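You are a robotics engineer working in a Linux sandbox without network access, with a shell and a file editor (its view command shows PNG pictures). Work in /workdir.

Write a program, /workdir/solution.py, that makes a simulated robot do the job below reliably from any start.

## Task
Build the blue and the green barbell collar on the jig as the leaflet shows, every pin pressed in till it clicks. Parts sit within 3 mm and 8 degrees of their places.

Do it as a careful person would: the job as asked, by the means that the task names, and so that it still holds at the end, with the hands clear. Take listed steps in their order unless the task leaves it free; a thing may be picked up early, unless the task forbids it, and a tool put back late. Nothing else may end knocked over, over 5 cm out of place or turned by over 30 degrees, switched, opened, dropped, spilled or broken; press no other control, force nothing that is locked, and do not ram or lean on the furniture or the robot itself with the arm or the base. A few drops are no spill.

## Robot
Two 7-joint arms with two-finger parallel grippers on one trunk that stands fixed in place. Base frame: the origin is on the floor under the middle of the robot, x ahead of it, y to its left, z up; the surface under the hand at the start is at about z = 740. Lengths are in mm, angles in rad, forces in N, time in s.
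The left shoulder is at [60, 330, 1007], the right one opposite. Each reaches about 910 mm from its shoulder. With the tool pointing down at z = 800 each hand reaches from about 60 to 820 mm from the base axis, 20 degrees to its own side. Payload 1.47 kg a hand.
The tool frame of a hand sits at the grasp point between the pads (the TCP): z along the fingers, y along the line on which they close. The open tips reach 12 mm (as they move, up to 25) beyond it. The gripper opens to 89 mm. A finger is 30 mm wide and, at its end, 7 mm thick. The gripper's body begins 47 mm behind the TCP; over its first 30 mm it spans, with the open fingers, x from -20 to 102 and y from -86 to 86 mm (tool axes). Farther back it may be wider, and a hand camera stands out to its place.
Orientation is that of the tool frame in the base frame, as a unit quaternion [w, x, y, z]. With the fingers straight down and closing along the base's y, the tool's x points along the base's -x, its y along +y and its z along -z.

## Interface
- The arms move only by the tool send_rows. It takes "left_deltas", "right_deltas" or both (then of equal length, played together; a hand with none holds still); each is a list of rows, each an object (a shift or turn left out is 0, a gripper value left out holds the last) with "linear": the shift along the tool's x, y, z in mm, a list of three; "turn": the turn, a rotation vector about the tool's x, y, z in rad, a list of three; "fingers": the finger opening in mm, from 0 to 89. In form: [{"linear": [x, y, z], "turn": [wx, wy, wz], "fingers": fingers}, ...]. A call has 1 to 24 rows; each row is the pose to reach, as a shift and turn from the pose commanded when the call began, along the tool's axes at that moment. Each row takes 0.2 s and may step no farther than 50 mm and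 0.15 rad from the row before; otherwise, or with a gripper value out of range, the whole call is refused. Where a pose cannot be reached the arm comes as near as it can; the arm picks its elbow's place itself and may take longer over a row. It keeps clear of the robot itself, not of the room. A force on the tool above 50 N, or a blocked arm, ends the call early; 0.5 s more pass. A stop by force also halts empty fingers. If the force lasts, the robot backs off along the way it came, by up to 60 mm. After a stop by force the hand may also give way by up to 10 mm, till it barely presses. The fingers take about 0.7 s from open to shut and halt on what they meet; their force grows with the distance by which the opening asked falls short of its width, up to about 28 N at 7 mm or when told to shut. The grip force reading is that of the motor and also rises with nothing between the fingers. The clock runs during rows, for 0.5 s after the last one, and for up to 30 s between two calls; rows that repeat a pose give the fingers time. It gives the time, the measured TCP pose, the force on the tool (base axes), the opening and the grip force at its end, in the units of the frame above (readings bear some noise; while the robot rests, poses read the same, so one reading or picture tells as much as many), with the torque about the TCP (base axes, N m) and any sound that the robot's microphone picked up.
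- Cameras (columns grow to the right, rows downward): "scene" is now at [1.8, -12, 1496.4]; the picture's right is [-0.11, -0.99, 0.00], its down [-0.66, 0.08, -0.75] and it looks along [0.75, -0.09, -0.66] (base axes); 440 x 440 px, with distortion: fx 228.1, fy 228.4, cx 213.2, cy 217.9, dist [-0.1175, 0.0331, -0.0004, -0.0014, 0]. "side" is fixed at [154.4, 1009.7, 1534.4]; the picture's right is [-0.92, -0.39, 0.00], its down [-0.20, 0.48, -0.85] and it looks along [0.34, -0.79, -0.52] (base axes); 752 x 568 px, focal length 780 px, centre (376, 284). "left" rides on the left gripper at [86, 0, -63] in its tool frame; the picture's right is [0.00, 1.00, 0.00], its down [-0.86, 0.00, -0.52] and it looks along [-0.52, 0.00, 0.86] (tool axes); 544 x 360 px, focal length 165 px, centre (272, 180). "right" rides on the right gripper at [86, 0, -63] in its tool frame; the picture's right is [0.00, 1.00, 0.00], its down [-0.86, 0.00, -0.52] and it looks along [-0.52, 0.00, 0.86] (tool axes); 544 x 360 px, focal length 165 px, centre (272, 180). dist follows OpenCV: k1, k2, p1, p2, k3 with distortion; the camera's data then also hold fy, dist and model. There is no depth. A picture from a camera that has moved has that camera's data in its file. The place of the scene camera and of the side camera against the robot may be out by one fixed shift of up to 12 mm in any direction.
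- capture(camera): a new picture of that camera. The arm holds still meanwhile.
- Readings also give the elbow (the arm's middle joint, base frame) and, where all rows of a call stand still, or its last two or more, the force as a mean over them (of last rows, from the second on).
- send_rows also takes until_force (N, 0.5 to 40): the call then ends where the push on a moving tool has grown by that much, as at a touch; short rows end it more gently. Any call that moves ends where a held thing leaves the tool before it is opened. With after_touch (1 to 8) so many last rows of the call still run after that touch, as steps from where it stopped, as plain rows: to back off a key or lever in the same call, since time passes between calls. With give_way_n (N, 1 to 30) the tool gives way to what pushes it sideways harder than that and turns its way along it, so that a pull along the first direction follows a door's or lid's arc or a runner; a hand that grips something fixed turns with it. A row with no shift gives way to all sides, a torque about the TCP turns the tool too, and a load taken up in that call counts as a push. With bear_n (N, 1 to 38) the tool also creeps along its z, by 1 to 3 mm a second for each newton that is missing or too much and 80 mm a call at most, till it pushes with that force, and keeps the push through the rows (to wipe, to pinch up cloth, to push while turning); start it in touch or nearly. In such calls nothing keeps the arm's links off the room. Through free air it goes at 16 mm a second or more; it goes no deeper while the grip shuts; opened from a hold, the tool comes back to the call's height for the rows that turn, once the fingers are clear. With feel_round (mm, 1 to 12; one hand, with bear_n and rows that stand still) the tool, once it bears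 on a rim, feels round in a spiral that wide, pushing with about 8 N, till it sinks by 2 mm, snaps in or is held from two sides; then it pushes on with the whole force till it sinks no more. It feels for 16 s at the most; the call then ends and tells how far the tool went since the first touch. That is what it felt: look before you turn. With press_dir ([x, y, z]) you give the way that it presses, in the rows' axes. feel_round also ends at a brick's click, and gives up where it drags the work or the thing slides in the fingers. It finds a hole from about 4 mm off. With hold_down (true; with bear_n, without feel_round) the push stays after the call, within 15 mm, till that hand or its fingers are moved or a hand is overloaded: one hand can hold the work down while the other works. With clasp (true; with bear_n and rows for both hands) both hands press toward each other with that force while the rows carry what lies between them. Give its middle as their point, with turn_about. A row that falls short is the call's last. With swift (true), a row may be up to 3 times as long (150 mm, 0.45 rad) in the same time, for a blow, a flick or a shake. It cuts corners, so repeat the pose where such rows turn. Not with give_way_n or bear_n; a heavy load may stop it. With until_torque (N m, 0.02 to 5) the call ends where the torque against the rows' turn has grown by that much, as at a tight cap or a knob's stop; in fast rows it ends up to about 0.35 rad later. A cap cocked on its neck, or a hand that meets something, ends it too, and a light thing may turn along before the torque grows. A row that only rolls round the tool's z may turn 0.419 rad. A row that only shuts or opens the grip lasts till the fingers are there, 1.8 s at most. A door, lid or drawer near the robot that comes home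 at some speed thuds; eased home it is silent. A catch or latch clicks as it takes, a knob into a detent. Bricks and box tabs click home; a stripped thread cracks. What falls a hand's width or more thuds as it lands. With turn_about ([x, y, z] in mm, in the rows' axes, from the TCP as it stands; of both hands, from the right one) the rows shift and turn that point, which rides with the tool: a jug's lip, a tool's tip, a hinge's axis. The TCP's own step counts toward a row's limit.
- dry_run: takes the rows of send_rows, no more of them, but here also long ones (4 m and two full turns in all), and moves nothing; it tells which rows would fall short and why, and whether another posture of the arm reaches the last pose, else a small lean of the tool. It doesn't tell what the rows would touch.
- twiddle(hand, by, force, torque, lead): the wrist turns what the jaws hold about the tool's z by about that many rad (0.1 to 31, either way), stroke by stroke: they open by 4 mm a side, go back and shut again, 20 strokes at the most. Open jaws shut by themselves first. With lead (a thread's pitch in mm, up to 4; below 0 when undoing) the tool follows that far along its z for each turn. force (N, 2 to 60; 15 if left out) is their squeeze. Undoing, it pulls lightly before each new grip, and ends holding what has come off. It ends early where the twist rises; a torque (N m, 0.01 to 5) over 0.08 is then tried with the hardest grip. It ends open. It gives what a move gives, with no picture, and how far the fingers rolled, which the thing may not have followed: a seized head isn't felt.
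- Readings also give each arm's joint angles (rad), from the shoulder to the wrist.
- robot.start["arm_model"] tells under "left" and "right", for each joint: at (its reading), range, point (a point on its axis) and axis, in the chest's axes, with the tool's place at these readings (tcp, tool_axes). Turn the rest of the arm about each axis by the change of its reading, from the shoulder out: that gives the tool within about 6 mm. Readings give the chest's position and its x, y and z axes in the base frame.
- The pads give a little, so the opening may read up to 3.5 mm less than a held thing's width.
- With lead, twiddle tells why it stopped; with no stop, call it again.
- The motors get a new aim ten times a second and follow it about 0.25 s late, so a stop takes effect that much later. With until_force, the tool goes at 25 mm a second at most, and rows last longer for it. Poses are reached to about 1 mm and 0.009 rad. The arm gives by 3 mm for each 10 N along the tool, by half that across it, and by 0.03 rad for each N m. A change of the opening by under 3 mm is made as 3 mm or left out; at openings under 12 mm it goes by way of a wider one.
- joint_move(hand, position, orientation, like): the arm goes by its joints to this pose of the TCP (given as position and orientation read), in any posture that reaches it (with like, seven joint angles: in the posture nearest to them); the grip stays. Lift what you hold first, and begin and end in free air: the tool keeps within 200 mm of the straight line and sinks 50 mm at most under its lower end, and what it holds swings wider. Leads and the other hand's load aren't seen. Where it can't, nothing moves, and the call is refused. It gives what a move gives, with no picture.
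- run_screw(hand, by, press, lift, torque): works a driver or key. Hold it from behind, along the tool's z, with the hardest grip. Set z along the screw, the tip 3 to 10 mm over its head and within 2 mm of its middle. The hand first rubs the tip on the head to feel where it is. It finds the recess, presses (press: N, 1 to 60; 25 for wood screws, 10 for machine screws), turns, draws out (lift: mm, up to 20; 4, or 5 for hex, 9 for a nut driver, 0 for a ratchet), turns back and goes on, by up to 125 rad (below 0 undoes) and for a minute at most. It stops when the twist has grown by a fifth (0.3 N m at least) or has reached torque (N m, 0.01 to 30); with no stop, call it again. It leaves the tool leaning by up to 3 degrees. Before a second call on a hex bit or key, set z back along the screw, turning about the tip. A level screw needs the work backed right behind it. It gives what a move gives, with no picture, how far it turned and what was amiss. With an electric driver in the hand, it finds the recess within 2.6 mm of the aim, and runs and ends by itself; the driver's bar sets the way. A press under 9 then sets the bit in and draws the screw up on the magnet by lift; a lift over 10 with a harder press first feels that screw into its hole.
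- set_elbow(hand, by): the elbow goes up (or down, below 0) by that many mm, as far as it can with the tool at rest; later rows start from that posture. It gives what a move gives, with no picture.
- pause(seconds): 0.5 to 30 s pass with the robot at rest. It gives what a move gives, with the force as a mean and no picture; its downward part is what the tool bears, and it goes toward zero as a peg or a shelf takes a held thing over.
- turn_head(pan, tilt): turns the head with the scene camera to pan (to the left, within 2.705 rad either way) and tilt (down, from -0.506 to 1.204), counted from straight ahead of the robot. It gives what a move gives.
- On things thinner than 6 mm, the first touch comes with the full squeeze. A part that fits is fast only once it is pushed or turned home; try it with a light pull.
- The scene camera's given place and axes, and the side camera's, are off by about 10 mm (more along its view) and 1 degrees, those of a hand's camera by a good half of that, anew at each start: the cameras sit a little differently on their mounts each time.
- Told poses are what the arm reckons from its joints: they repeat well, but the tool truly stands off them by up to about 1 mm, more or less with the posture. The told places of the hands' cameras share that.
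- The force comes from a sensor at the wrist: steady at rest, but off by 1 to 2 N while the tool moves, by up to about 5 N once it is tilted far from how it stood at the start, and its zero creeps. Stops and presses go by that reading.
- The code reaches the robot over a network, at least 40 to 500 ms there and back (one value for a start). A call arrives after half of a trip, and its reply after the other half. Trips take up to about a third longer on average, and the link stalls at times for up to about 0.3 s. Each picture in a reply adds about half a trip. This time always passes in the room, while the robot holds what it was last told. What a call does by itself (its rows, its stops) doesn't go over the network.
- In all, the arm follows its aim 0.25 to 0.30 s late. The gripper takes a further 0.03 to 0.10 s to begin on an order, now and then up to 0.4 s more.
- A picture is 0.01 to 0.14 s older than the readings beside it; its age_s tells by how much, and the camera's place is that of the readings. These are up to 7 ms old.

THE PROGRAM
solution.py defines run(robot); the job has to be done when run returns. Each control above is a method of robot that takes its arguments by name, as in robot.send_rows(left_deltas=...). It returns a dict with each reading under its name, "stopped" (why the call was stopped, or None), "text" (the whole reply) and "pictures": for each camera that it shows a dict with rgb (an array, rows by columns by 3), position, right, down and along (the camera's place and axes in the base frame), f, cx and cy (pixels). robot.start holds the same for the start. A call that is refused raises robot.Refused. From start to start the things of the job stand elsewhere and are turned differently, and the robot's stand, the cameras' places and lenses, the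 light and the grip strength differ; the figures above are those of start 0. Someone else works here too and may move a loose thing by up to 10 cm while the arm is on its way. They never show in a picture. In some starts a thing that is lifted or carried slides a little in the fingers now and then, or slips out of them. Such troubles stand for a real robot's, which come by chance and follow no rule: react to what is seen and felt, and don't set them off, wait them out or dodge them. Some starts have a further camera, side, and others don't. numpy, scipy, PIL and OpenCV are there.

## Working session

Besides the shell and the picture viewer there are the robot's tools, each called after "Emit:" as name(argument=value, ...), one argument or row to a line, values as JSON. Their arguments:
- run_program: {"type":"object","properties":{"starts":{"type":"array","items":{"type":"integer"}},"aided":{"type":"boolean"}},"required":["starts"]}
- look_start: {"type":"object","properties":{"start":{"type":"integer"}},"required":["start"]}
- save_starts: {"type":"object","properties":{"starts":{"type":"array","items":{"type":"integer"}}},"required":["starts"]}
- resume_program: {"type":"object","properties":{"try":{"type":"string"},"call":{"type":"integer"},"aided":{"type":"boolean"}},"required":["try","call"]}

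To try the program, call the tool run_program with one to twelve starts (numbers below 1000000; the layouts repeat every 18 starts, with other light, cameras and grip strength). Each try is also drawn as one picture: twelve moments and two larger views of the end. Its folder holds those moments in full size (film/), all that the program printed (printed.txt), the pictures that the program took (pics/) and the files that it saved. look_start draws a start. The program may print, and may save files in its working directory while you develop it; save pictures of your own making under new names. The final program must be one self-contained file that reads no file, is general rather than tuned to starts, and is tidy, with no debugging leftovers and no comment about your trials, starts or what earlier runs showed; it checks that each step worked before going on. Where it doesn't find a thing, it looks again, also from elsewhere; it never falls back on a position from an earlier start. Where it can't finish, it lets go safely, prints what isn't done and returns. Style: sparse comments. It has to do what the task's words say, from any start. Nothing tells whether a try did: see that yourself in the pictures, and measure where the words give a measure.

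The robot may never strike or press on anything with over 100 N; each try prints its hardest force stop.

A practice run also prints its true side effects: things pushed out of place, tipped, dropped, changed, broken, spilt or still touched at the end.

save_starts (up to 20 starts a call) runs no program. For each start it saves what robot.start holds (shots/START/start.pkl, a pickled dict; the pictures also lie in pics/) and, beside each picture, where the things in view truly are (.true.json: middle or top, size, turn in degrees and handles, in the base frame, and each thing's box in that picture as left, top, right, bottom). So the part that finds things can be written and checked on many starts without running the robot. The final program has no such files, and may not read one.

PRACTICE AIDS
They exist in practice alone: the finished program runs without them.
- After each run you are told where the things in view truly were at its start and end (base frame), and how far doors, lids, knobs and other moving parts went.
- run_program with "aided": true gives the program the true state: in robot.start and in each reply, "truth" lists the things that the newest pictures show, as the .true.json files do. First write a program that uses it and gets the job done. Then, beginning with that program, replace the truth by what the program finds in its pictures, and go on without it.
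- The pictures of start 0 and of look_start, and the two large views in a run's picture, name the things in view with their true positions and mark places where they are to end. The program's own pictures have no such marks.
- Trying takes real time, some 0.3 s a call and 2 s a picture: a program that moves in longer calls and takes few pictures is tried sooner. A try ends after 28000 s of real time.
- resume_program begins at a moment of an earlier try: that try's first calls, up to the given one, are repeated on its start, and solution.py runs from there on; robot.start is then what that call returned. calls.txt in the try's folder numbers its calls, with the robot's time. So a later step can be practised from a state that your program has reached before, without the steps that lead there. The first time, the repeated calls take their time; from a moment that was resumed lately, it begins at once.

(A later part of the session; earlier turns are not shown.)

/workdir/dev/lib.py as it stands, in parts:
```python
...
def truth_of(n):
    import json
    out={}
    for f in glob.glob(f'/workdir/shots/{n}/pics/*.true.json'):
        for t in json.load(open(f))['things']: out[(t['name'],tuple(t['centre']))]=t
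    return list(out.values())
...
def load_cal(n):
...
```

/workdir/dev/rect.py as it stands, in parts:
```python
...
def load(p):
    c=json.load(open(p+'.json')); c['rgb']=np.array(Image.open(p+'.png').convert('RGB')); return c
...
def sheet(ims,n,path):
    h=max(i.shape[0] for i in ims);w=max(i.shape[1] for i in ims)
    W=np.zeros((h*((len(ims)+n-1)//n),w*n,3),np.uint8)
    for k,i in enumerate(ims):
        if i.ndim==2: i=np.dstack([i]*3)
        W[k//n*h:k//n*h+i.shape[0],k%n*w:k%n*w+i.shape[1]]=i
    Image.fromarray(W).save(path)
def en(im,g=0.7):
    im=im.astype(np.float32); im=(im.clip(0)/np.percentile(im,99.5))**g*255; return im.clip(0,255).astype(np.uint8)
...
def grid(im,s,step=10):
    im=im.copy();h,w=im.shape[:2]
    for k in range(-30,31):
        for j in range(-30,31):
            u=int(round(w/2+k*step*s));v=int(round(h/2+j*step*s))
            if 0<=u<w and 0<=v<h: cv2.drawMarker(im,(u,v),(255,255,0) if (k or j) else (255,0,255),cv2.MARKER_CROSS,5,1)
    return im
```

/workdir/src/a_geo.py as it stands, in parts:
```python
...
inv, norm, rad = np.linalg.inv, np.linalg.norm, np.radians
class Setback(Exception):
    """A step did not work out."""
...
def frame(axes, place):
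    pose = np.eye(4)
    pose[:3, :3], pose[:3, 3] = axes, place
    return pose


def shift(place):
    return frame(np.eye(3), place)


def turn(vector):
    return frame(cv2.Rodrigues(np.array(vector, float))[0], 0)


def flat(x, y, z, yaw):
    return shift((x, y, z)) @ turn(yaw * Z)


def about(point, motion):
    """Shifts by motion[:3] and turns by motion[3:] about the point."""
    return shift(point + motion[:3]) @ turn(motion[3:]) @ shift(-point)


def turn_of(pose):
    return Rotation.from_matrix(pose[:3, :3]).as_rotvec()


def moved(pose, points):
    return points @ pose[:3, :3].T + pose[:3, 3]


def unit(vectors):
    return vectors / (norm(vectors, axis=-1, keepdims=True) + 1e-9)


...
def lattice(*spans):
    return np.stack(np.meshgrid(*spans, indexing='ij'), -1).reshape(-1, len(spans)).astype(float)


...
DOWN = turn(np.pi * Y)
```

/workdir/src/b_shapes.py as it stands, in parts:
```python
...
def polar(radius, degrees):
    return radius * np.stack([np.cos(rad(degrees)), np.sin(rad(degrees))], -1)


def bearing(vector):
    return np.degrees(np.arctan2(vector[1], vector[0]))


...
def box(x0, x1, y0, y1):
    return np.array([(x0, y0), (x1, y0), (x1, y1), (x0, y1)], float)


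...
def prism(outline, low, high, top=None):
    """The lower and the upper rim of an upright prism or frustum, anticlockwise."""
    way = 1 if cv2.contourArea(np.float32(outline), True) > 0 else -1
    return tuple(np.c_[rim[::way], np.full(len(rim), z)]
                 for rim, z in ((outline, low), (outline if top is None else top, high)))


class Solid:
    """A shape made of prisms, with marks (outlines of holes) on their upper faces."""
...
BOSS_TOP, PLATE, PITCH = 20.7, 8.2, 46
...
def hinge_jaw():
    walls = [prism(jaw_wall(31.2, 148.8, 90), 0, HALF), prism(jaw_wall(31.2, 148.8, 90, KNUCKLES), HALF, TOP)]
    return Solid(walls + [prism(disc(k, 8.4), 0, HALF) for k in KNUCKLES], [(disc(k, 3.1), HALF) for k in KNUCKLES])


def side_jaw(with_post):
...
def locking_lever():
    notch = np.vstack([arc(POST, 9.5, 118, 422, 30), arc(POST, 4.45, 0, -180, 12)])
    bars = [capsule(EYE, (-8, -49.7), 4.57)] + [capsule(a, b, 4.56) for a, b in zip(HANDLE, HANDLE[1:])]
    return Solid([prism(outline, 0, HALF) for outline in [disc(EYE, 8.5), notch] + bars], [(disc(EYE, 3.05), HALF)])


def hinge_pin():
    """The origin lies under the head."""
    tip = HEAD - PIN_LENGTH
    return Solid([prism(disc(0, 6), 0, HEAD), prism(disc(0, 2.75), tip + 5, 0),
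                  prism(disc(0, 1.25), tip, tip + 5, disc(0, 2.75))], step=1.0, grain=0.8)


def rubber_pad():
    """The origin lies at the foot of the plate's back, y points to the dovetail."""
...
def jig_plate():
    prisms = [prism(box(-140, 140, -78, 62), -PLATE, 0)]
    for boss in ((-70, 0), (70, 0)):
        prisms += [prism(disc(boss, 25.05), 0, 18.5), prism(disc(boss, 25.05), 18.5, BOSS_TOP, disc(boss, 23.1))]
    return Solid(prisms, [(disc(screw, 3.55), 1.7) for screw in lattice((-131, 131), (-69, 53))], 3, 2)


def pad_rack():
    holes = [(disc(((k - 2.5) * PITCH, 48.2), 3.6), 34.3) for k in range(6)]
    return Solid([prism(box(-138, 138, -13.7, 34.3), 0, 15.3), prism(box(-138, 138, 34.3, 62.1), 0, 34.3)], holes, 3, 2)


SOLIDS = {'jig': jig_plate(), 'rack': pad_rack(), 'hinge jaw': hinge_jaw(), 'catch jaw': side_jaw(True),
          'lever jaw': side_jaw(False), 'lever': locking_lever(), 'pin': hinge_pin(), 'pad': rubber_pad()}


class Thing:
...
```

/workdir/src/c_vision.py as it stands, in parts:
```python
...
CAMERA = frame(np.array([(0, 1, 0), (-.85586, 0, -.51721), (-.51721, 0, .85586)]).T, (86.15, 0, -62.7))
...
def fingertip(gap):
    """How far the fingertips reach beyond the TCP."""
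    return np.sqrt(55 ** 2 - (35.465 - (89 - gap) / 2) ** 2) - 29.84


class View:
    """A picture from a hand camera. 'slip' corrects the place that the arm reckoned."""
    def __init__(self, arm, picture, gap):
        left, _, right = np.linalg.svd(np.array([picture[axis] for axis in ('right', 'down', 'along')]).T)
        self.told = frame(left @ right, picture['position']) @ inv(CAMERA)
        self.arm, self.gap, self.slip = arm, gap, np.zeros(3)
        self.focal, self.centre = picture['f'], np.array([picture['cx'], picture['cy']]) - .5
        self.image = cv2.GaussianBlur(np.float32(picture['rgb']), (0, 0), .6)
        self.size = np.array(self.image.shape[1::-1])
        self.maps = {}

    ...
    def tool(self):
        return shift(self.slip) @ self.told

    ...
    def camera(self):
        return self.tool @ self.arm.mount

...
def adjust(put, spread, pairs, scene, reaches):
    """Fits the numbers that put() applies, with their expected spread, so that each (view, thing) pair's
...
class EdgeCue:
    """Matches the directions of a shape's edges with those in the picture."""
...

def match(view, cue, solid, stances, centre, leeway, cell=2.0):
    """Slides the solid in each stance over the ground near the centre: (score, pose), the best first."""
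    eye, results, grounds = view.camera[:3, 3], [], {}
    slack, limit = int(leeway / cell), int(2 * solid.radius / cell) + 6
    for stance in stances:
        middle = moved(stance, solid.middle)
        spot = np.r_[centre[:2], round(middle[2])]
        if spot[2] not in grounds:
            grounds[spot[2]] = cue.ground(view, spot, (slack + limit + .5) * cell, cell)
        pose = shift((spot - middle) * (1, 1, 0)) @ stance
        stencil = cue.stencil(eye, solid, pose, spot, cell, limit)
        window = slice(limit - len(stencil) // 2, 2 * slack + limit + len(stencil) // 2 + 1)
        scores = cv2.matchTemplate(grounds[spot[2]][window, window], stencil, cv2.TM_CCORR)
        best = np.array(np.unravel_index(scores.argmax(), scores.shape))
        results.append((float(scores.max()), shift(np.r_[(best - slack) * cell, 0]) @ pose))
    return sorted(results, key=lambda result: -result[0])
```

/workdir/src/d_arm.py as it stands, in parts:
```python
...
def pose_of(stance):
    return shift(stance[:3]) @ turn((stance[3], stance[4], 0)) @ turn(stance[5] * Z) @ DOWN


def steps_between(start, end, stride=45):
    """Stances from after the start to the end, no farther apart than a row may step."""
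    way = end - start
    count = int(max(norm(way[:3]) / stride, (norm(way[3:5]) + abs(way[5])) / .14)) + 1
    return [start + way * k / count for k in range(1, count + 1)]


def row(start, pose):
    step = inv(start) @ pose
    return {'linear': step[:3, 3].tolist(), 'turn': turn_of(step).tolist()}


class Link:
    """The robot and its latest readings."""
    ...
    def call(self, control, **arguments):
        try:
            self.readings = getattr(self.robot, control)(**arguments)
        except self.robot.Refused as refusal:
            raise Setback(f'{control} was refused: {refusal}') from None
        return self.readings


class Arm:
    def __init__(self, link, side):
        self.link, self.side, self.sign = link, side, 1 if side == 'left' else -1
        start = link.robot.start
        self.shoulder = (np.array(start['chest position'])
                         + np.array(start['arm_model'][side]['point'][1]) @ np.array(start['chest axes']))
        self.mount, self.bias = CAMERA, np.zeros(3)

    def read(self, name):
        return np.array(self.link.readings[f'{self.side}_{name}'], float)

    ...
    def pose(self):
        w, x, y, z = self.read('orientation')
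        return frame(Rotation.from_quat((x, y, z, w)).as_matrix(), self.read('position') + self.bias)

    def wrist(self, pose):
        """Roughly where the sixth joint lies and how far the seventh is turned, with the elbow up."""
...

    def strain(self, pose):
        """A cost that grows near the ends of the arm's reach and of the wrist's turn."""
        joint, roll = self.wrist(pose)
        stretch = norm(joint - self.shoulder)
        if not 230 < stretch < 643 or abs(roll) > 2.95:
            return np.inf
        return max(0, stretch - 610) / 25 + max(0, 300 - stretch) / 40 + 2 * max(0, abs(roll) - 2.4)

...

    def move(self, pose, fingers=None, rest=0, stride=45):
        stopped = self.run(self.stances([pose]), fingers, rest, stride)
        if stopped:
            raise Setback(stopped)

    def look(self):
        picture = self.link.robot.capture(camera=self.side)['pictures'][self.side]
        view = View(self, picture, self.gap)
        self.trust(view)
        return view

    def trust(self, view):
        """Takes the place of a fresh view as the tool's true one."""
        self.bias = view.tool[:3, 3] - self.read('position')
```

```bash
cd /workdir && cat dev/lib.py dev/build.py dev/e4.py; cat /tmp/a.py; cp /tmp/a.py dev/cal_proto.py
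```

```text
# offline access to the program's parts
import sys,pickle,glob,time,os
sys.path.insert(0,'/workdir/dev')
from rect import sheet,en
for _f in sorted(glob.glob('/workdir/src/[a-z]_*.py')): exec(compile(open(_f).read(),_f,'exec'))
np.set_printoptions(suppress=True,linewidth=200,precision=2)
class FakeRobot:
    def __init__(s,start): s.start=start
def start_of(n): return pickle.load(open(f'/workdir/shots/{n}/start.pkl','rb'))
def truth_of(n):
    import json
    out={}
    for f in glob.glob(f'/workdir/shots/{n}/pics/*.true.json'):
        for t in json.load(open(f))['things']: out[(t['name'],tuple(t['centre']))]=t
    return list(out.values())
def overlay(v,things,k=3,crop=None,mask=False,scene=None,at=None):
    im=cv2.resize(en(v.image),None,fx=k,fy=k,interpolation=cv2.INTER_CUBIC); al=[]
    if mask:
        for c in cv2.findContours(cv2.resize(v.gripper_mask(),None,fx=k,fy=k,interpolation=cv2.INTER_NEAREST),cv2.RETR_LIST,cv2.CHAIN_APPROX_NONE)[0]: cv2.polylines(im,[c],True,(0,255,255),1)
    for t in things:
        P,T=v.edges(t,things if scene is None else scene,2)
        if len(P)==0: continue
        uv=v.project(moved(t.pose,P)); n=unit(v.project(moved(t.pose,P+.1*T))-uv)[:,::-1]*(1,-1); d,w=v.find_steps(uv,n,2)
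        for p,dd,ww in zip(uv,d,w):
            a=(p+.5)*k-.5; al.append(a)
            cv2.circle(im,tuple(np.round(a*8).astype(int)),7,(255,255,0) if ww>0 and abs(dd)<.7 else (255,0,0),-1,cv2.LINE_AA,3)
    if crop:
        c=(np.mean(al,0) if at is None and al else v.project(np.array(at if at is not None else things[0].middle,float))*k).astype(int); x=int(np.clip(c[0]-crop//2,0,im.shape[1]-crop)); y=int(np.clip(c[1]-crop//2,0,im.shape[0]-crop)); im=im[y:y+crop,x:x+crop]
    return im
def load_cal(n):
    d,m,J,R=pickle.load(open('/workdir/dev/cal.pkl','rb'))[n]
    st,shots=pickle.load(open(d+'/shots.pkl','rb')); L=Link(FakeRobot(st)); arms={h:Arm(L,h) for h in ('left','right')}
    for h in arms: arms[h].mount=m[h]
    V=[]
    for tag,h,pic,gap in shots: v=View(arms[h],pic,gap); v.tag=tag; V.append(v)
    jig=Thing('jig','',J); rack=Thing('rack','wood',R)
    for h in arms:
        W=[v for v in V if v.arm.side==h]
        def put(x):
            for v in W: v.slip=x.copy()
        adjust(put,[2,2,2],[(v,t) for v in W if v.tag=='cal' for t in (jig,rack)],[jig,rack],(4,2))
    V0=[View(arms[h],st['pictures'][h],89) for h in arms]
    return st,arms,V,V0,jig,rack
def plane(v,T,x0,x1,y0,y1,s):
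    g=lattice(np.arange(y1,y0,-1/s),np.arange(x0,x1,1/s),[0])[:,[1,0,2]]; n=len(np.arange(y1,y0,-1/s))
    return en(cv2.remap(v.image,np.float32(v.project(moved(T,g))).reshape(n,-1,2),None,cv2.INTER_CUBIC))
# python dev/build.py [extra dev files...]  -> solution.py
import sys,glob
s=''.join(open(f).read() for f in sorted(glob.glob('/workdir/src/[a-z]_*.py')))
for f in sys.argv[1:]: s+='\n\n'+open(f).read()
open('/workdir/solution.py','w').write(s); compile(s,'solution.py','exec'); print(len(s.splitlines()),'lines')
import pickle
def gaze(target,distance,yaw,pitch):
    R=turn(yaw*Z)@DOWN@turn(pitch*Y)
    return shift(target)@R@shift(-(CAMERA[:3,3]+distance*np.array([-np.sin(.35),0,np.cos(.35)])))
def run(robot):
    L=Link(robot); arms=[Arm(L,h) for h in ('left','right')]; shots=[]
    v=View(arms[0],robot.start['pictures']['left'],arms[0].gap)
    J=match(v,EdgeCue(),SOLIDS['jig'],[flat(0,0,748,rad(d-90)) for d in range(-21,22,3)],np.array([600,-50]),250,4)[0][1]
    def park(a): a.move(flat(350,a.sign*430,1000,a.sign*rad(80))@DOWN)
    def reset(a):
        P=flat(400,a.sign*380,1030,a.sign*rad(80))@DOWN; q=Rotation.from_matrix(P[:3,:3]).as_quat()
        r=L.call('joint_move',hand=a.side,position=P[:3,3].tolist(),orientation=[q[3],*q[:3]],like=[-.15,-.35,0,2.3,0,1.2,-1.9])
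        print('reset',r['clock'],r['stopped'],a.read('joint angles'),a.pose[:3,3]-P[:3,3],a.read('elbow'))
    def see(a,tag,t,dist,psi,pitch):
        t=moved(J,np.array([-a.sign*t[0],t[1],-8.])); d=t-a.shoulder
        for k in range(6):
            P=gaze(t,dist+k*10,np.arctan2(d[1],d[0])+a.sign*rad(psi),rad(pitch-k*6*np.cos(rad(psi))))
            if a.strain(P)<9: break
        else: print('skip',tag); return
        a.move(P,rest=2)
        e=a.pose[:3,3]-P[:3,3]
        pic=robot.capture(camera=a.side)['pictures'][a.side]; w=View(a,pic,a.gap)
        print(a.side,tag,k,np.round(P[:3,3]),'err',np.round(e,1),'cam-read',np.round(w.told[:3,3]-a.read('position'),2),'roll',round(a.wrist(P)[1],2),a.read('joint angles'))
        shots.append((tag,a.side,pic,a.gap))
    reset(arms[1]); reset(arms[0])
    for a in arms:
        for t,d,psi,p in (((60,-70),250,40,0),((70,-40),200,110,20),((0,-110),220,180,-10),((40,-130),200,250,20),((20,-60),210,320,0),((70,-10),160,260,10),((60,-100),200,100,-15)):
            see(a,'cal',t,d,psi,p)
        for t,d,psi,p in (((80,60),210,35,5),((290,70),210,35,0),((310,-70),200,60,15),((290,-210),200,60,15),((80,-220),200,60,15)):
            see(a,'survey',t,d,psi,p)
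        park(a)
    pickle.dump((robot.start,shots),open('shots.pkl','wb'))
exec(open('/workdir/dev/lib.py').read())
def pads_of(rack): return [Thing('pad','black',rack.pose@shift(((k-2.5)*PITCH,-.6,0))) for k in range(6)]
def calibrate(arm,views,jig,rack,say=True):
    trials=[]
    for tz in range(-15,16,5):
        arm.mount=shift(tz*Z)@CAMERA
        found=[match(v,EdgeCue(),jig.solid,[jig.pose],jig.middle,45,3)[0] for v in views]
        trials.append((sum(s for s,_ in found),tz,found))
    _,tz,found=max(trials,key=lambda t:t[0]); arm.mount=shift(tz*Z)@CAMERA
    rows=[np.c_[np.eye(2),-v.tool[:2,:2]] for v in views]; seen=[p[:2,3] for _,p in found]
    print(tz,np.array([s for s,_ in found]))
    sol=np.linalg.lstsq(np.vstack(rows),np.concatenate(seen),rcond=None)[0]
    m0=shift((sol[2],sol[3],0))@arm.mount; d=shift(np.r_[sol[:2]-jig.pose[:2,3],0])
    j0=d@jig.pose; r0=j0@shift((0,-188,-PLATE)); pads=pads_of(rack)
    def put(x):
        arm.mount=m0@about(0*X,x[:6]); jig.pose=j0@flat(*x[6:10]); rack.pose=r0@flat(x[10],x[11],x[8]+x[13],x[12])
        for p,q in zip(pads,pads_of(rack)): p.pose=q.pose
    sp=[8,8,8,.02,.02,.02,10,10,5,.05,10,10,.05,.3]
    t0=time.time();q=adjust(put,sp,[(v,t) for v in views for t in (jig,rack)],[jig,rack]+pads,(8,8,6,4,3,2,2))
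    print(arm.side,'q %.2f %d'%q,'mount',arm.mount[:3,3]-CAMERA[:3,3],turn_of(inv(CAMERA)@arm.mount)*100,'jig',jig.pose[:3,3],np.degrees(turn_of(jig.pose)[2]).round(2),'rack',rack.pose[:3,3],'t %.1f'%(time.time()-t0))
    out=[]
    for v in views:
        def put2(x): v.slip=x.copy()
        q=adjust(put2,[1,1,1],[(v,jig),(v,rack)],[jig,rack]+pads,(2,2)); out.append(np.r_[v.slip,q[0]])
    if say: print(np.array(out).T)
def load_run(d):
    st,shots=pickle.load(open(d+'/shots.pkl','rb')); L=Link(FakeRobot(st)); arms={h:Arm(L,h) for h in ('left','right')}
    V=[]
    for tag,h,pic,gap in shots: v=View(arms[h],pic,gap); v.tag=tag; V.append(v)
    v=View(arms['left'],st['pictures']['left'],89)
    J=match(v,EdgeCue(),SOLIDS['jig'],[flat(0,0,748,rad(d-90)) for d in range(-21,22,3)],np.array([600,-50]),250,4)[0][1]
    jig=Thing('jig','',J); rack=Thing('rack','wood',J@shift((0,-188,-PLATE)))
    for h in arms: calibrate(arms[h],[v for v in V if v.arm.side==h and v.tag=='cal'],jig,rack,False)
    return dict(arms=arms,V=V,jig=jig,rack=rack,pads=pads_of(rack),st=st)
out={}
for d in sorted(glob.glob('/workdir/runs/00[67]_*')):
    print(d); R=load_run(d)
    out[int(d.split('start')[1])]=(d,{h:a.mount for h,a in R['arms'].items()},R['jig'].pose,R['rack'].pose)
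    if d[-1]=='7': sheet([overlay(v,[R['jig'],R['rack']]+R['pads'],1,mask=True) for v in R['V'][:12]],3,'/workdir/v/a.png')
pickle.dump(out,open('/workdir/dev/cal.pkl','wb'))
```

View /workdir/start0/pics/000_side.png

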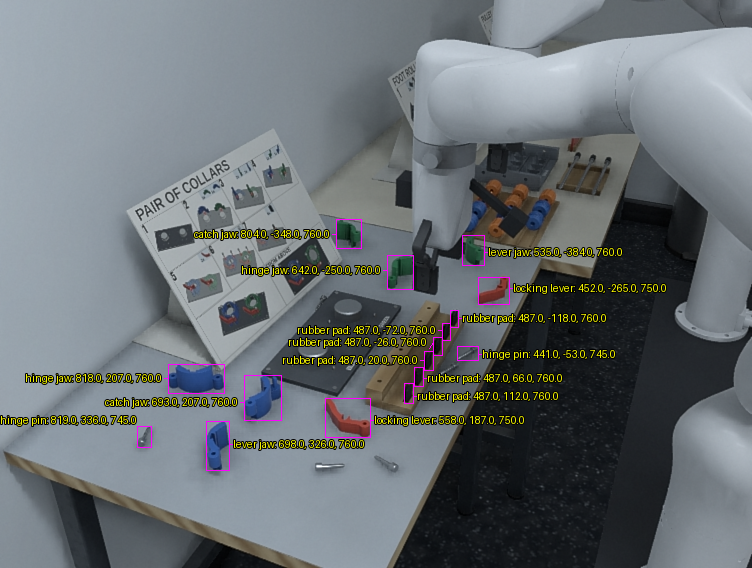

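```bash
cd /workdir && cat dev/rect.py && cat > /tmp/t.py <<'E'
exec(open('/workdir/dev/lib.py').read())
st,arms,V,V0,jig,rack=load_cal(9)
sheet([en(v.image) for v in V if v.tag=='survey'][:9],3,'/workdir/v/a.png')
for t in truth_of(9): print(t['name'],t['centre'],t['size'],t.get('yaw',t.get('turn')))
E
python /tmp/t.py
```

```text
import numpy as np,cv2,json
from PIL import Image
def load(p):
    c=json.load(open(p+'.json')); c['rgb']=np.array(Image.open(p+'.png').convert('RGB')); return c
def proj(c,X):
    R=np.array([c['right'],c['down'],c['along']]); q=(X-np.array(c['position']))@R.T
    return np.stack([c['cx']+c['f']*q[...,0]/q[...,2],c['cy']+c['f']*q[...,1]/q[...,2]],-1)
def rect(c,o,ex,ey,w,h,s,interp=cv2.INTER_CUBIC):
    u,v=np.meshgrid((np.arange(int(w*s))-w*s/2)/s,(np.arange(int(h*s))-h*s/2)/s)
    X=np.array(o)+u[...,None]*np.array(ex)+v[...,None]*np.array(ey)
    p=proj(c,X).astype(np.float32)
    return cv2.remap(c['rgb'],p[...,0],p[...,1],interp)
def sheet(ims,n,path):
    h=max(i.shape[0] for i in ims);w=max(i.shape[1] for i in ims)
    W=np.zeros((h*((len(ims)+n-1)//n),w*n,3),np.uint8)
    for k,i in enumerate(ims):
        if i.ndim==2: i=np.dstack([i]*3)
        W[k//n*h:k//n*h+i.shape[0],k%n*w:k%n*w+i.shape[1]]=i
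    Image.fromarray(W).save(path)
def en(im,g=0.7):
    im=im.astype(np.float32); im=(im.clip(0)/np.percentile(im,99.5))**g*255; return im.clip(0,255).astype(np.uint8)
def top(c,x,y,z,w,h,s,yaw=0):
    ca,sa=np.cos(yaw),np.sin(yaw)
    return rect(c,[x,y,z],[ca,sa,0],[sa,-ca,0],w,h,s)
def grid(im,s,step=10):
    im=im.copy();h,w=im.shape[:2]
    for k in range(-30,31):
        for j in range(-30,31):
            u=int(round(w/2+k*step*s));v=int(round(h/2+j*step*s))
            if 0<=u<w and 0<=v<h: cv2.drawMarker(im,(u,v),(255,255,0) if (k or j) else (255,0,255),cv2.MARKER_CROSS,5,1)
    return im
hinge jaw [577.0, 77.0, 760.0] [89.0, 26.0, 40.0] 90.0
catch jaw [478.0, 200.0, 760.0] [42.0, 84.0, 40.0] 142.0
lever jaw [677.0, 191.0, 760.0] [42.0, 84.0, 40.0] 166.0
locking lever [851.0, 311.0, 750.0] [86.0, 42.0, 20.0] 33.0
rubber pad [487.0, 112.0, 760.0] [8.0, 20.0, 40.0] 0.0
rubber pad [487.0, 66.0, 760.0] [8.0, 20.0, 40.0] 0.0
rubber pad [487.0, 20.0, 760.0] [8.0, 20.0, 40.0] 0.0
hinge jaw [689.0, -186.0, 760.0] [89.0, 26.0, 40.0] -27.0
catch jaw [588.0, -247.0, 760.0] [42.0, 84.0, 40.0] -11.0
lever jaw [575.0, -362.0, 760.0] [42.0, 84.0, 40.0] 34.0
locking lever [488.0, -210.0, 750.0] [86.0, 42.0, 20.0] 63.0
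rubber pad [487.0, -26.0, 760.0] [8.0, 20.0, 40.0] 0.0
rubber pad [487.0, -72.0, 760.0] [8.0, 20.0, 40.0] 0.0
rubber pad [487.0, -118.0, 760.0] [8.0, 20.0, 40.0] 0.0
hinge pin [726.0, 321.0, 745.0] [12.0, 12.0, 42.0] -64.0
hinge pin [577.0, -77.0, 745.0] [12.0, 12.0, 42.0] 125.0
```

View /workdir/v/a.png

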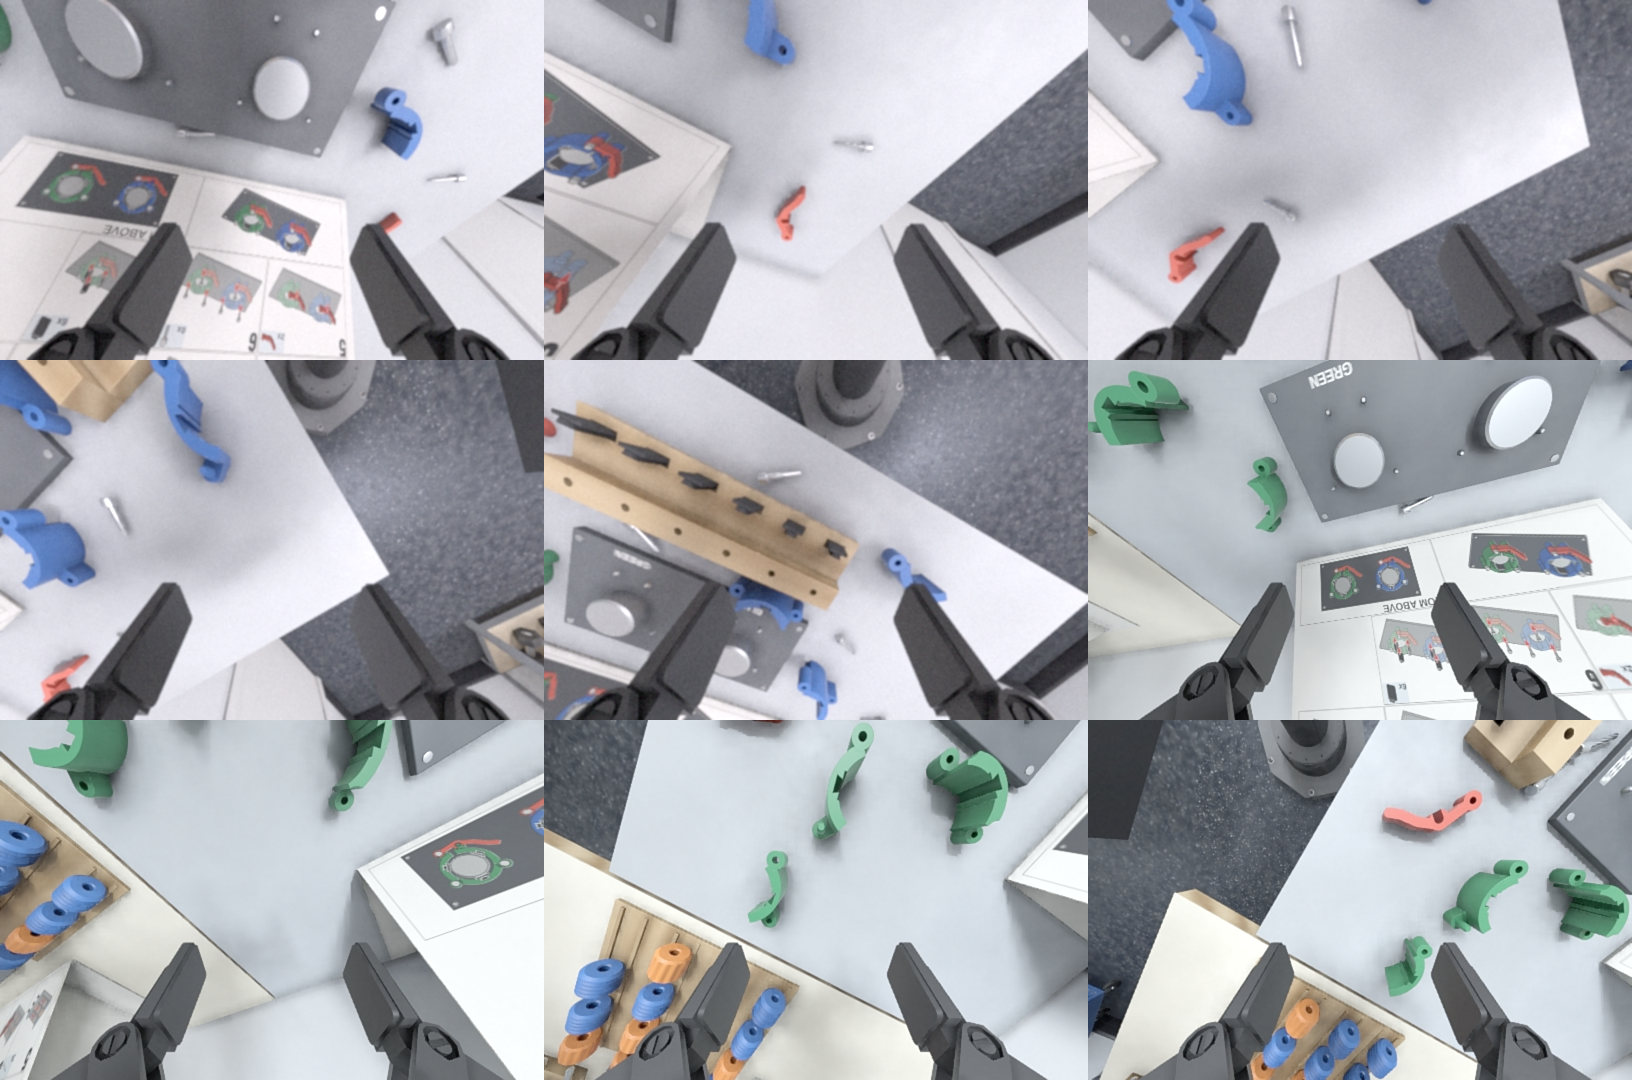

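```bash
cd /workdir && python - <<'E'
import re
s=open('src/b_shapes.py').read()
s=s.replace('''SOLIDS = {'jig': jig_plate(), 'rack': pad_rack(), 'hinge jaw': hinge_jaw(), 'catch jaw': side_jaw(True),
          'lever jaw': side_jaw(False), 'lever': locking_lever(), 'pin': hinge_pin(), 'pad': rubber_pad()}
''','''def leaflet_board(height):
    """The leaflet up to that height, with the frames printed in its lowest row."""
    frames = [box(-203, 0, 10, 97), box(0, 203, 10, 97), box(32, 170, 14, 82)]
    return Solid([prism(box(-212, 212, 3, height), -3, 0)], [(outline, 0) for outline in frames], 6, 3)


SOLIDS = {'jig': jig_plate(), 'rack': pad_rack(), 'leaflet': leaflet_board(308), 'leaflet row': leaflet_board(97),
          'hinge jaw': hinge_jaw(), 'catch jaw': side_jaw(True), 'lever jaw': side_jaw(False),
          'lever': locking_lever(), 'pin': hinge_pin(), 'pad': rubber_pad()}
''')
open('src/b_shapes.py','w').write(s)

s=open('src/c_vision.py').read()
s=s.replace("self.told = frame(left @ right, picture['position']) @ inv(CAMERA)","self.told = frame(left @ right, picture['position']) @ inv(CAMERA)")
s=s.replace("return shift(self.slip) @ self.told","return shift(self.slip + self.arm.offset) @ self.told")
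a=s.index("def match(")
s=s[:a]+'''def match(views, cue, solid, stances, centre, leeway, cell=2.0):
    """Slides the solid in each stance over the ground near the centre: (score, pose), the best first."""
    results, grounds = [], {}
    slack, limit = int(leeway / cell), int(2 * solid.radius / cell) + 6
    for stance in stances:
        middle = moved(stance, solid.middle)
        spot = np.r_[centre[:2], round(middle[2])]
        if spot[2] not in grounds:
            grounds[spot[2]] = [cue.ground(view, spot, (slack + limit + .5) * cell, cell) for view in views]
        pose, scores = shift((spot - middle) * (1, 1, 0)) @ stance, 0
        for view, ground in zip(views, grounds[spot[2]]):
            stencil = cue.stencil(view.camera[:3, 3], solid, pose, spot, cell, limit)
            window = slice(limit - len(stencil) // 2, 2 * slack + limit + len(stencil) // 2 + 1)
            scores = scores + cv2.matchTemplate(ground[window, window], stencil, cv2.TM_CCORR) / len(views)
        best = np.array(np.unravel_index(scores.argmax(), scores.shape))
        results.append((float(scores.max()), shift(np.r_[(best - slack) * cell, 0]) @ pose))
    return sorted(results, key=lambda result: -result[0])
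'''
open('src/c_vision.py','w').write(s)

s=open('src/d_arm.py').read()
s=s.replace("self.mount, self.bias = CAMERA, np.zeros(3)","self.mount, self.offset, self.bias, self.skews = CAMERA, np.zeros(3), np.zeros(3), []")
s=s.replace("self.read('position') + self.bias)","self.read('position') + self.bias + self.offset)")
a=s.index("    def move(self")
s=s[:a]+'''    def move(self, pose, fingers=None, rest=0, stride=45):
        stopped = self.run(self.stances([pose]), fingers, rest, stride)
        if stopped:
            raise Setback(stopped)

    def settle(self, pose, within=.3):
        """Moves to a pose nearby and corrects what the arm misses it by."""
        for _ in range(4):
            self.move(pose, rest=1, stride=15)
            miss = inv(pose) @ self.pose
            if norm(miss[:3, 3]) < within and norm(turn_of(miss)) < within / 50:
                return
        if norm(miss[:3, 3]) > 2.5:
            raise Setback('the arm does not reach its pose')

    def feel(self, way, force, stride=5):
        """Shifts the tool till it meets that force. Returns how far it stayed from the end of the way."""
        end = shift(way) @ self.pose
        stopped = self.run(self.stances([end]), stride=stride, until_force=force)
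        if stopped and 'as was asked' not in stopped:
            raise Setback(stopped)
        return float((end - self.pose)[:3, 3] @ unit(way))

    def grip(self, opening):
        self.link.call('send_rows', **{f'{self.side}_deltas': [{'fingers': float(np.clip(opening, 0, 89))}] * 2})
        return self.gap

    def unfold(self):
        """Goes to the waiting place by the joints, which leaves the elbow up."""
        x, y, z, w = Rotation.from_matrix(self.waiting[:3, :3]).as_quat()
        self.link.call('joint_move', hand=self.side, position=self.waiting[:3, 3].tolist(), orientation=[w, x, y, z],
                       like=[-.15, -.35, 0, 2.3, 0, 1.2, -1.9])

    def look(self):
        view = View(self, self.link.robot.capture(camera=self.side)['pictures'][self.side], self.gap)
        self.skews.append(view.told[:3, 3] - self.read('position'))
        self.trust(view)
        return view

    def trust(self, view):
        """Reckons the tool's place from now on as the view does."""
        self.bias = np.median(self.skews, 0) + view.slip
'''
s=s.replace("        self.mount, self.offset","        self.waiting = flat(380, self.sign * 410, 1020, self.sign * rad(80)) @ DOWN\n        self.mount, self.offset")
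open('src/d_arm.py','w').write(s)
E
cat > src/e_room.py <<'E'


# ---------------------------------------------------------------- room to move

RING = np.c_[np.vstack([(0, 0), polar(1, np.arange(0, 360, 45))]), np.zeros(9)]
BODY = np.vstack([lattice(*[np.linspace(a, b, int((b - a) / 14) + 2) for a, b in block]) for block in (
    ((-38, 38), (-55, 55), (-160, -53)), ((38, 102), (-50, 50), (-95, -47)),
    ((-90, -38), (-35, 35), (-170, -110)), ((-48, 48), (-48, 48), (-290, -160)))])
BODY = BODY[np.unique(np.r_[ConvexHull(BODY).vertices, np.nonzero(BODY[:, 2] > -70)[0], np.arange(0, len(BODY), 3)])]
FINGER = lattice(np.linspace(-16, 16, 11), (0, .5, 1), np.r_[0:20:3, 20:76:7])


def finger_points(gap):
    wide, share, back = FINGER.T
    points = np.c_[wide, gap / 2 + share * np.interp(back, (0, 36, 58, 75), (7, 21.5, 40, 42)), fingertip(gap) - back]
    return np.vstack([points, points * (1, -1, 1)])


class Relief:
    """The heights of the table and of the things on it, on a 1 mm grid."""
    CORNER, SIZE = np.array([100, -850]), np.array([1100, 1700])

    def __init__(self, ground, things):
        heights = ground.copy()
        for thing in things:
            points = moved(thing.pose, np.vstack([thing.solid.skin, thing.solid.points]))
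            np.maximum.at(heights, self.cells(points), np.float32(points[:, 2]))
        self.fine = cv2.morphologyEx(heights, cv2.MORPH_CLOSE, np.ones((5, 5), np.uint8))
        self.coarse = cv2.dilate(self.fine, np.ones((17, 17), np.uint8))

    def cells(self, points):
        cells = np.rint(points[..., :2] - self.CORNER).astype(int).clip(0, self.SIZE - 1)
        return cells[..., 0], cells[..., 1]

    def above(self, points, margin=None):
        """How high the points are above what is under them, or within the margin of that."""
        if margin is None:
            return float((points[:, 2] - self.coarse[self.cells(points)]).min())
        return float((points[:, 2] - self.fine[self.cells(points + margin * RING[:, None])]).min())

    def room(self, pose, gap):
        """How far the fingers keep from things as they come down to the pose; below 0 if the hand does not fit."""
        fingers, room = moved(pose, finger_points(gap)), -1
        if self.above(moved(pose, BODY)) > 6:
            for margin in (0, 1, 2, 3, 4.5, 6):
                if self.above(fingers, margin) < 0:
                    break
                room = margin
        return room

    def route(self, arm, chain, points):
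        """Stances that lead from the first to the last of the chain, over the things or around the tall ones."""
        start, end = chain
        routes = []
        for back in (0, 40, 90, 150, 220):
            ends = [start, end] if back == 0 else [start, start - np.r_[back, np.zeros(5)], end - np.r_[back, np.zeros(5)], end]
            steps = [start] + [step for a, b in zip(ends, ends[1:]) for step in steps_between(a, b, 12)]
            level = max(step[2] + 12 - self.above(moved(pose_of(step), points)) for step in steps)
            raised = [np.r_[step[:2], max(step[2], level), step[3:]] for step in ends]
            path = [step for a, b in zip(raised, raised[1:]) for step in steps_between(a, b)]
            stiff = sum(arm.stretch(pose_of(step)) > 646 or arm.stretch(pose_of(step)) < 200 for step in path)
            routes.append((level + .3 * back + 40 * stiff, back, raised))
            if level < min(start[2], end[2]) + 10 and not stiff:
                break
        return [start] + min(routes)[2] + [end]


def gaze(target, distance, yaw, pitch):
    """A tool pose whose camera has the target in clear view, ahead of the fingers."""
    sight = CAMERA[:3, 3] + distance * np.array([-np.sin(.35), 0, np.cos(.35)])
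    return shift(target) @ turn(yaw * Z) @ DOWN @ turn(pitch * Y) @ shift(-sight)
E
python - <<'E'
s=open('/workdir/src/d_arm.py').read()
s=s.replace('''    def strain(self, pose):''','''    def stretch(self, pose):
        return norm(self.wrist(pose)[0] - self.shoulder)

    def strain(self, pose):''')
open('/workdir/src/d_arm.py','w').write(s)
E
cat > src/f_bench.py <<'E'


# ---------------------------------------------------------------- what is on the table

class Bench:
    """The table with the jig, the rack, the leaflet, the loose parts and the fitted ones."""
    SIDES, FRONT, BACK = 440, -290, 320
    LEAN = turn(rad(60) * X)

    def __init__(self, jig_pose):
        self.jig = Thing('jig', '', jig_pose)
        self.rack = Thing('rack', 'wood', jig_pose @ shift((0, -188, -PLATE)))
        self.leaflet, self.loose, self.fitted, self.floor = None, [], [], None

    @property
    def table(self):
        return self.jig.pose[2, 3] - PLATE

    @property
    def things(self):
        return [thing for thing in (self.jig, self.rack, self.leaflet) if thing] + self.loose + self.fitted

    def spot(self, x, y):
        """A point on the table, given in the jig's axes."""
        return moved(self.jig.pose, np.array([x, y, -PLATE]))

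    def ground(self):
        """Heights to keep above: the table, whatever stands beside it, and the wall behind."""
        key = self.leaflet is None, round(self.table, 1)
        if self.floor is None or self.floor[0] != key:
            x, y = (start + np.arange(count, dtype=np.float32) for start, count in zip(Relief.CORNER, Relief.SIZE))
            aside, away = (a * x[:, None] + b * y + c for a, b, _, c in inv(self.jig.pose)[:2])
            slope = ((away - 100) * 1.75).clip(0, 280) * ((abs(aside) > self.SIDES + 20) | (abs(aside) < 300) & key[0])
            heights = np.maximum.reduce([slope, 70 * (abs(aside) > self.SIDES + 20), 700 * (away > self.BACK)])
            self.floor = key, np.float32(self.table + heights)
        return self.floor[1]

    def relief(self, *left_out):
        return Relief(self.ground(), [thing for thing in self.things if thing not in left_out])
E
cat > src/g_job.py <<'E'


# ---------------------------------------------------------------- the job

# Where a camera looks (to its own side and ahead of the jig's middle), from how far, and its yaw and pitch in degrees.
JIG_VIEWS = ((60, -70, 250, 40, 0), (70, -40, 200, 110, 20), (0, -110, 220, 180, -10), (40, -130, 200, 250, 20),
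             (20, -60, 210, 320, 0), (70, -10, 170, 260, 10), (60, -100, 200, 100, -15))
TABLE_VIEWS = ((80, 60, 230, 35, 5), (290, 110, 230, 35, 0), (310, -40, 210, 60, 15), (290, -190, 210, 60, 15),
               (80, -220, 210, 60, 15))


class Builder:
    def __init__(self, robot):
        self.link = Link(robot)
        self.arms = [Arm(self.link, side) for side in ('left', 'right')]
        self.bench = None

    def travel(self, arm, pose, fingers=None, load=None, rest=0):
        """Takes the hand, and the thing that it holds, over the table to a pose; the other hand waits aside."""
        for other in self.arms:
            if other is not arm and norm((other.pose - other.waiting)[:3, 3]) > 40 and pose is not arm.waiting:
                self.travel(other, other.waiting)
        points = [BODY, finger_points(arm.gap)[::3], finger_points(arm.gap if fingers is None else fingers)[::3]]
        if load:
            points.append(moved(inv(arm.pose) @ load.pose, load.solid.points[::3]))
        way = self.bench.relief(load).route(arm, arm.stances([pose]), np.vstack(points))
        for leg, (start, end) in enumerate(zip(way, way[1:]), 2):
            if leg == len(way) or norm((end - start) * (1, 1, 1, 50, 50, 50)) > 1:
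                stopped = arm.run([start, end], fingers if leg > 2 else None, rest * (leg == len(way)), 35 if load else 45)
                if stopped:
                    raise Setback(stopped)

    def look_at(self, arm, target, distance, yaw, pitch):
        """A view of the target from about that side (0 degrees: from the shoulder), if the arm can take one."""
        relief, options = self.bench.relief(), []
        for farther, tilt, swerve in lattice((0, 25, 60), (0, 8, -8, 16, -16, 28, -28), (0, 25, -25, 60, -60)):
            pose = gaze(target, distance + farther, rad(bearing(target - arm.shoulder) + arm.sign * (yaw + swerve)), rad(pitch + tilt))
            options.append((farther / 25 + abs(tilt) / 8 + abs(swerve) / 25 + arm.strain(pose), pose))
        for cost, pose in sorted(options, key=lambda option: option[0]):
            if cost < np.inf and relief.above(moved(pose, np.vstack([BODY, finger_points(89)]))) > 25:
                self.travel(arm, pose, 89, rest=2)
                return [arm.look()]
        return []

    def tour(self, arm, stops):
        return [view for x, y, *sight in stops for view in self.look_at(arm, self.bench.spot(-arm.sign * x, y), *sight)]

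    def find_jig(self, views):
        stances = [flat(0, 0, 740 + PLATE, rad(degrees - 90)) for degrees in range(-21, 22, 3)]
        score, pose = max((match([view], EdgeCue(), SOLIDS['jig'], stances, np.array([600, -50]), 250, 4)[0] for view in views),
                          key=lambda found: found[0])
        if score < .33:
            raise Setback('the jig is not in sight')
        self.bench = Bench(pose)

    def calibrate(self, arm):
        """Finds how the camera sits on the hand, from views of the jig and a touch of its boss."""
        bench, views = self.bench, self.tour(arm, JIG_VIEWS)
        jig, rack, trials = bench.jig, bench.rack, []
        for height in range(-20, 21, 5):
            arm.mount = shift(height * Z) @ CAMERA
            found = [match([view], EdgeCue(), jig.solid, [jig.pose], jig.middle, 45, 3)[0] for view in views]
            trials.append((sum(score for score, _ in found), height, found))
        _, height, found = max(trials)
        system = np.vstack([np.c_[np.eye(2), -view.tool[:2, :2]] for view in views])
        x, y, *sideways = np.linalg.lstsq(system, np.concatenate([pose[:2, 3] for _, pose in found]))[0]
        arm.mount, step = shift((*sideways, height)) @ CAMERA, shift((x - jig.pose[0, 3], y - jig.pose[1, 3], 0))
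        jig.pose, rack.pose = step @ jig.pose, step @ rack.pose
        self.fit_mount(arm, views, 5, (8, 8, 6, 4, 3, 2))
        boss = moved(jig.pose, np.array([-arm.sign * 70, 0, BOSS_TOP + fingertip(0) + 8]))
        self.look_at(arm, boss - 55 * Z, 170, 90, 0) if False else None
        lean = max((0, 5, 10), key=lambda degrees: -degrees)
        pose = min((flat(*boss, rad(yaw)) @ DOWN for yaw in range(0, 360, 30)), key=arm.strain)
        self.travel(arm, pose, 0)
        arm.settle(pose, .6)
        left = arm.feel(-16 * Z, 4, 2)
        LOG('touch', arm.side, left, jig.pose[:3, 3], arm.pose[:3, 3], arm.read('force'), self.link.readings['text'][:300])
        error = arm.pose[2, 3] - fingertip(0) - BOSS_TOP - jig.pose[2, 3]
        arm.move(shift(20 * Z) @ arm.pose)
        jig.pose, rack.pose = shift(error * Z) @ jig.pose, shift(error * Z) @ rack.pose
        self.fit_mount(arm, views, 1e-3, (4, 3, 2, 2))
        return views

    def fit_mount(self, arm, views, height_spread, reaches):
        jig, rack = self.bench.jig, self.bench.rack
        mount, jig_pose, rack_pose = arm.mount, jig.pose, rack.pose

        def put(numbers):
            arm.mount = mount @ about(0 * X, numbers[:6])
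            jig.pose = jig_pose @ flat(*numbers[6:10])
            rack.pose = rack_pose @ flat(*numbers[10:12], numbers[8], numbers[12])
        spread = [8, 8, 8, .02, .02, .02, 10, 10, height_spread, .05, 10, 10, .05]
        share, _ = adjust(put, spread, list(itertools.product(views, (jig, rack))), [jig, rack], reaches)
        LOG('mount', arm.side, share, arm.mount[:3, 3] - CAMERA[:3, 3], jig.pose[:3, 3])
        if share < .5:
            raise Setback(f'the {arm.side} camera could not be calibrated')
E
cat > dev/log.py <<'E'
import pickle, time, traceback
np.set_printoptions(suppress=True, linewidth=200, precision=2)
_log = open('log.txt', 'w'); _t0 = time.time(); _shots = []; _links = []
def LOG(*a):
    print('%6.1f %5.0f' % (_links[-1].readings['clock'] if _links else 0, time.time() - _t0), *[round(x, 2) if isinstance(x, float) else x for x in a], file=_log, flush=True)
_li = Link.__init__
def _init(self, robot): _li(self, robot); _links.append(self)
Link.__init__ = _init
_vi = View.__init__
def _view(self, arm, picture, gap):
    _vi(self, arm, picture, gap); self.number = len(_shots); _shots.append((arm.side, picture, gap))
View.__init__ = _view
E
cat > dev/e5.py <<'E'
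def run(robot):
    b = Builder(robot); out = {}
    try:
        first = [View(a, robot.start['pictures'][a.side], a.gap) for a in b.arms]
        b.find_jig(first)
        for a in b.arms[::-1]: a.unfold()
        for a in b.arms:
            c = b.calibrate(a); t = b.tour(a, TABLE_VIEWS)
            out[a.side] = dict(mount=a.mount, jig=b.bench.jig.pose, rack=b.bench.rack.pose, cal=[v.number for v in c], tour=[v.number for v in t])
    except Exception:
        LOG(traceback.format_exc()); print('FAILED')
    pickle.dump((robot.start, _shots, out), open('shots.pkl', 'wb'))
E
python dev/build.py dev/log.py dev/e5.py
```

```text
904 lines
```

Emit:
run_program(
  starts=[0,1],
)

```text
start 0: the program ran to its end; ended at 139 s after 89 calls; force stops 0; side effects: none; picture: runs/008_start0/film.png
truly, at the start (base frame, mm): hinge jaw middle [818.0, 207.0, 760.0], turned 21.0 degrees; catch jaw middle [693.0, 207.0, 760.0], turned -18.0 degrees; lever jaw middle [698.0, 326.0, 760.0], turned 49.0 degrees; locking lever middle [558.0, 187.0, 750.0], turned -180.0 degrees; rubber pad middle [487.0, 112.0, 760.0], turned 0.0 degrees; rubber pad middle [487.0, 66.0, 760.0], turned 0.0 degrees; rubber pad middle [487.0, 20.0, 760.0], turned 0.0 degrees; hinge jaw middle [642.0, -250.0, 760.0], turned -105.0 degrees; catch jaw middle [804.0, -348.0, 760.0], turned 36.0 degrees; lever jaw middle [535.0, -384.0, 760.0], turned 61.0 degrees; locking lever middle [452.0, -265.0, 750.0], turned -88.0 degrees; rubber pad middle [487.0, -26.0, 760.0], turned 0.0 degrees; rubber pad middle [487.0, -72.0, 760.0], turned 0.0 degrees; rubber pad middle [487.0, -118.0, 760.0], turned 0.0 degrees; hinge pin middle [819.0, 336.0, 745.0], turned -69.0 degrees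; hinge pin middle [441.0, -53.0, 745.0], turned 131.0 degrees
truly, at the end (base frame, mm): hinge jaw middle [818.0, 207.0, 760.0], turned 21.0 degrees; catch jaw middle [693.0, 207.0, 760.0], turned -18.0 degrees; lever jaw middle [698.0, 326.0, 760.0], turned 49.0 degrees; locking lever middle [558.0, 187.0, 750.0], turned -180.0 degrees; rubber pad middle [487.0, 112.0, 760.0], turned 0.0 degrees; rubber pad middle [487.0, 66.0, 760.0], turned 0.0 degrees; rubber pad middle [487.0, 20.0, 760.0], turned 0.0 degrees; hinge jaw middle [642.0, -250.0, 760.0], turned -105.0 degrees; catch jaw middle [804.0, -348.0, 760.0], turned 36.0 degrees; lever jaw middle [535.0, -384.0, 760.0], turned 61.0 degrees; locking lever middle [452.0, -265.0, 750.0], turned -88.0 degrees; rubber pad middle [487.0, -26.0, 760.0], turned 0.0 degrees; rubber pad middle [487.0, -72.0, 760.0], turned 0.0 degrees; rubber pad middle [487.0, -118.0, 760.0], turned 0.0 degrees; hinge pin middle [819.0, 336.0, 745.0], turned -69.0 degrees; hinge pin middle [441.0, -53.0, 745.0], turned 131.0 degrees

start 1: the program ran to its end; ended at 141 s after 90 calls; force stops 0; side effects: none; picture: runs/008_start1/film.png
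truly, at the start (base frame, mm): hinge jaw middle [715.0, 119.0, 760.0], turned 76.0 degrees; catch jaw middle [623.0, 103.0, 760.0], turned -127.0 degrees; lever jaw middle [492.0, 144.0, 760.0], turned -30.0 degrees; locking lever middle [541.0, 250.0, 750.0], turned 0.0 degrees; rubber pad middle [487.0, 12.0, 760.0], turned 0.0 degrees; rubber pad middle [487.0, -34.0, 760.0], turned 0.0 degrees; rubber pad middle [487.0, -80.0, 760.0], turned 0.0 degrees; hinge jaw middle [565.0, -367.0, 760.0], turned -144.0 degrees; catch jaw middle [795.0, -462.0, 760.0], turned -147.0 degrees; lever jaw middle [750.0, -347.0, 760.0], turned 55.0 degrees; locking lever middle [615.0, -461.0, 750.0], turned -177.0 degrees; rubber pad middle [487.0, -126.0, 760.0], turned 0.0 degrees; rubber pad middle [487.0, -172.0, 760.0], turned 0.0 degrees; rubber pad middle [487.0, -218.0, 760.0], turned 0.0 degrees; hinge pin middle [670.0, -260.0, 745.0], turned 40.0 degrees; hinge pin middle [687.0, 244.0, 745.0], turned 78.0 degrees
truly, at the end (base frame, mm): hinge jaw middle [715.0, 119.0, 760.0], turned 76.0 degrees; catch jaw middle [623.0, 103.0, 760.0], turned -127.0 degrees; lever jaw middle [492.0, 144.0, 760.0], turned -30.0 degrees; locking lever middle [541.0, 250.0, 750.0], turned 0.0 degrees; rubber pad middle [487.0, 12.0, 760.0], turned 0.0 degrees; rubber pad middle [487.0, -34.0, 760.0], turned 0.0 degrees; rubber pad middle [487.0, -80.0, 760.0], turned 0.0 degrees; hinge jaw middle [565.0, -367.0, 760.0], turned -144.0 degrees; catch jaw middle [795.0, -462.0, 760.0], turned -147.0 degrees; lever jaw middle [750.0, -347.0, 760.0], turned 55.0 degrees; locking lever middle [615.0, -461.0, 750.0], turned -177.0 degrees; rubber pad middle [487.0, -126.0, 760.0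], turned 0.0 degrees; rubber pad middle [487.0, -172.0, 760.0], turned 0.0 degrees; rubber pad middle [487.0, -218.0, 760.0], turned 0.0 degrees; hinge pin middle [670.0, -260.0, 745.0], turned 40.0 degrees; hinge pin middle [687.0, 244.0, 745.0], turned 78.0 degrees
```

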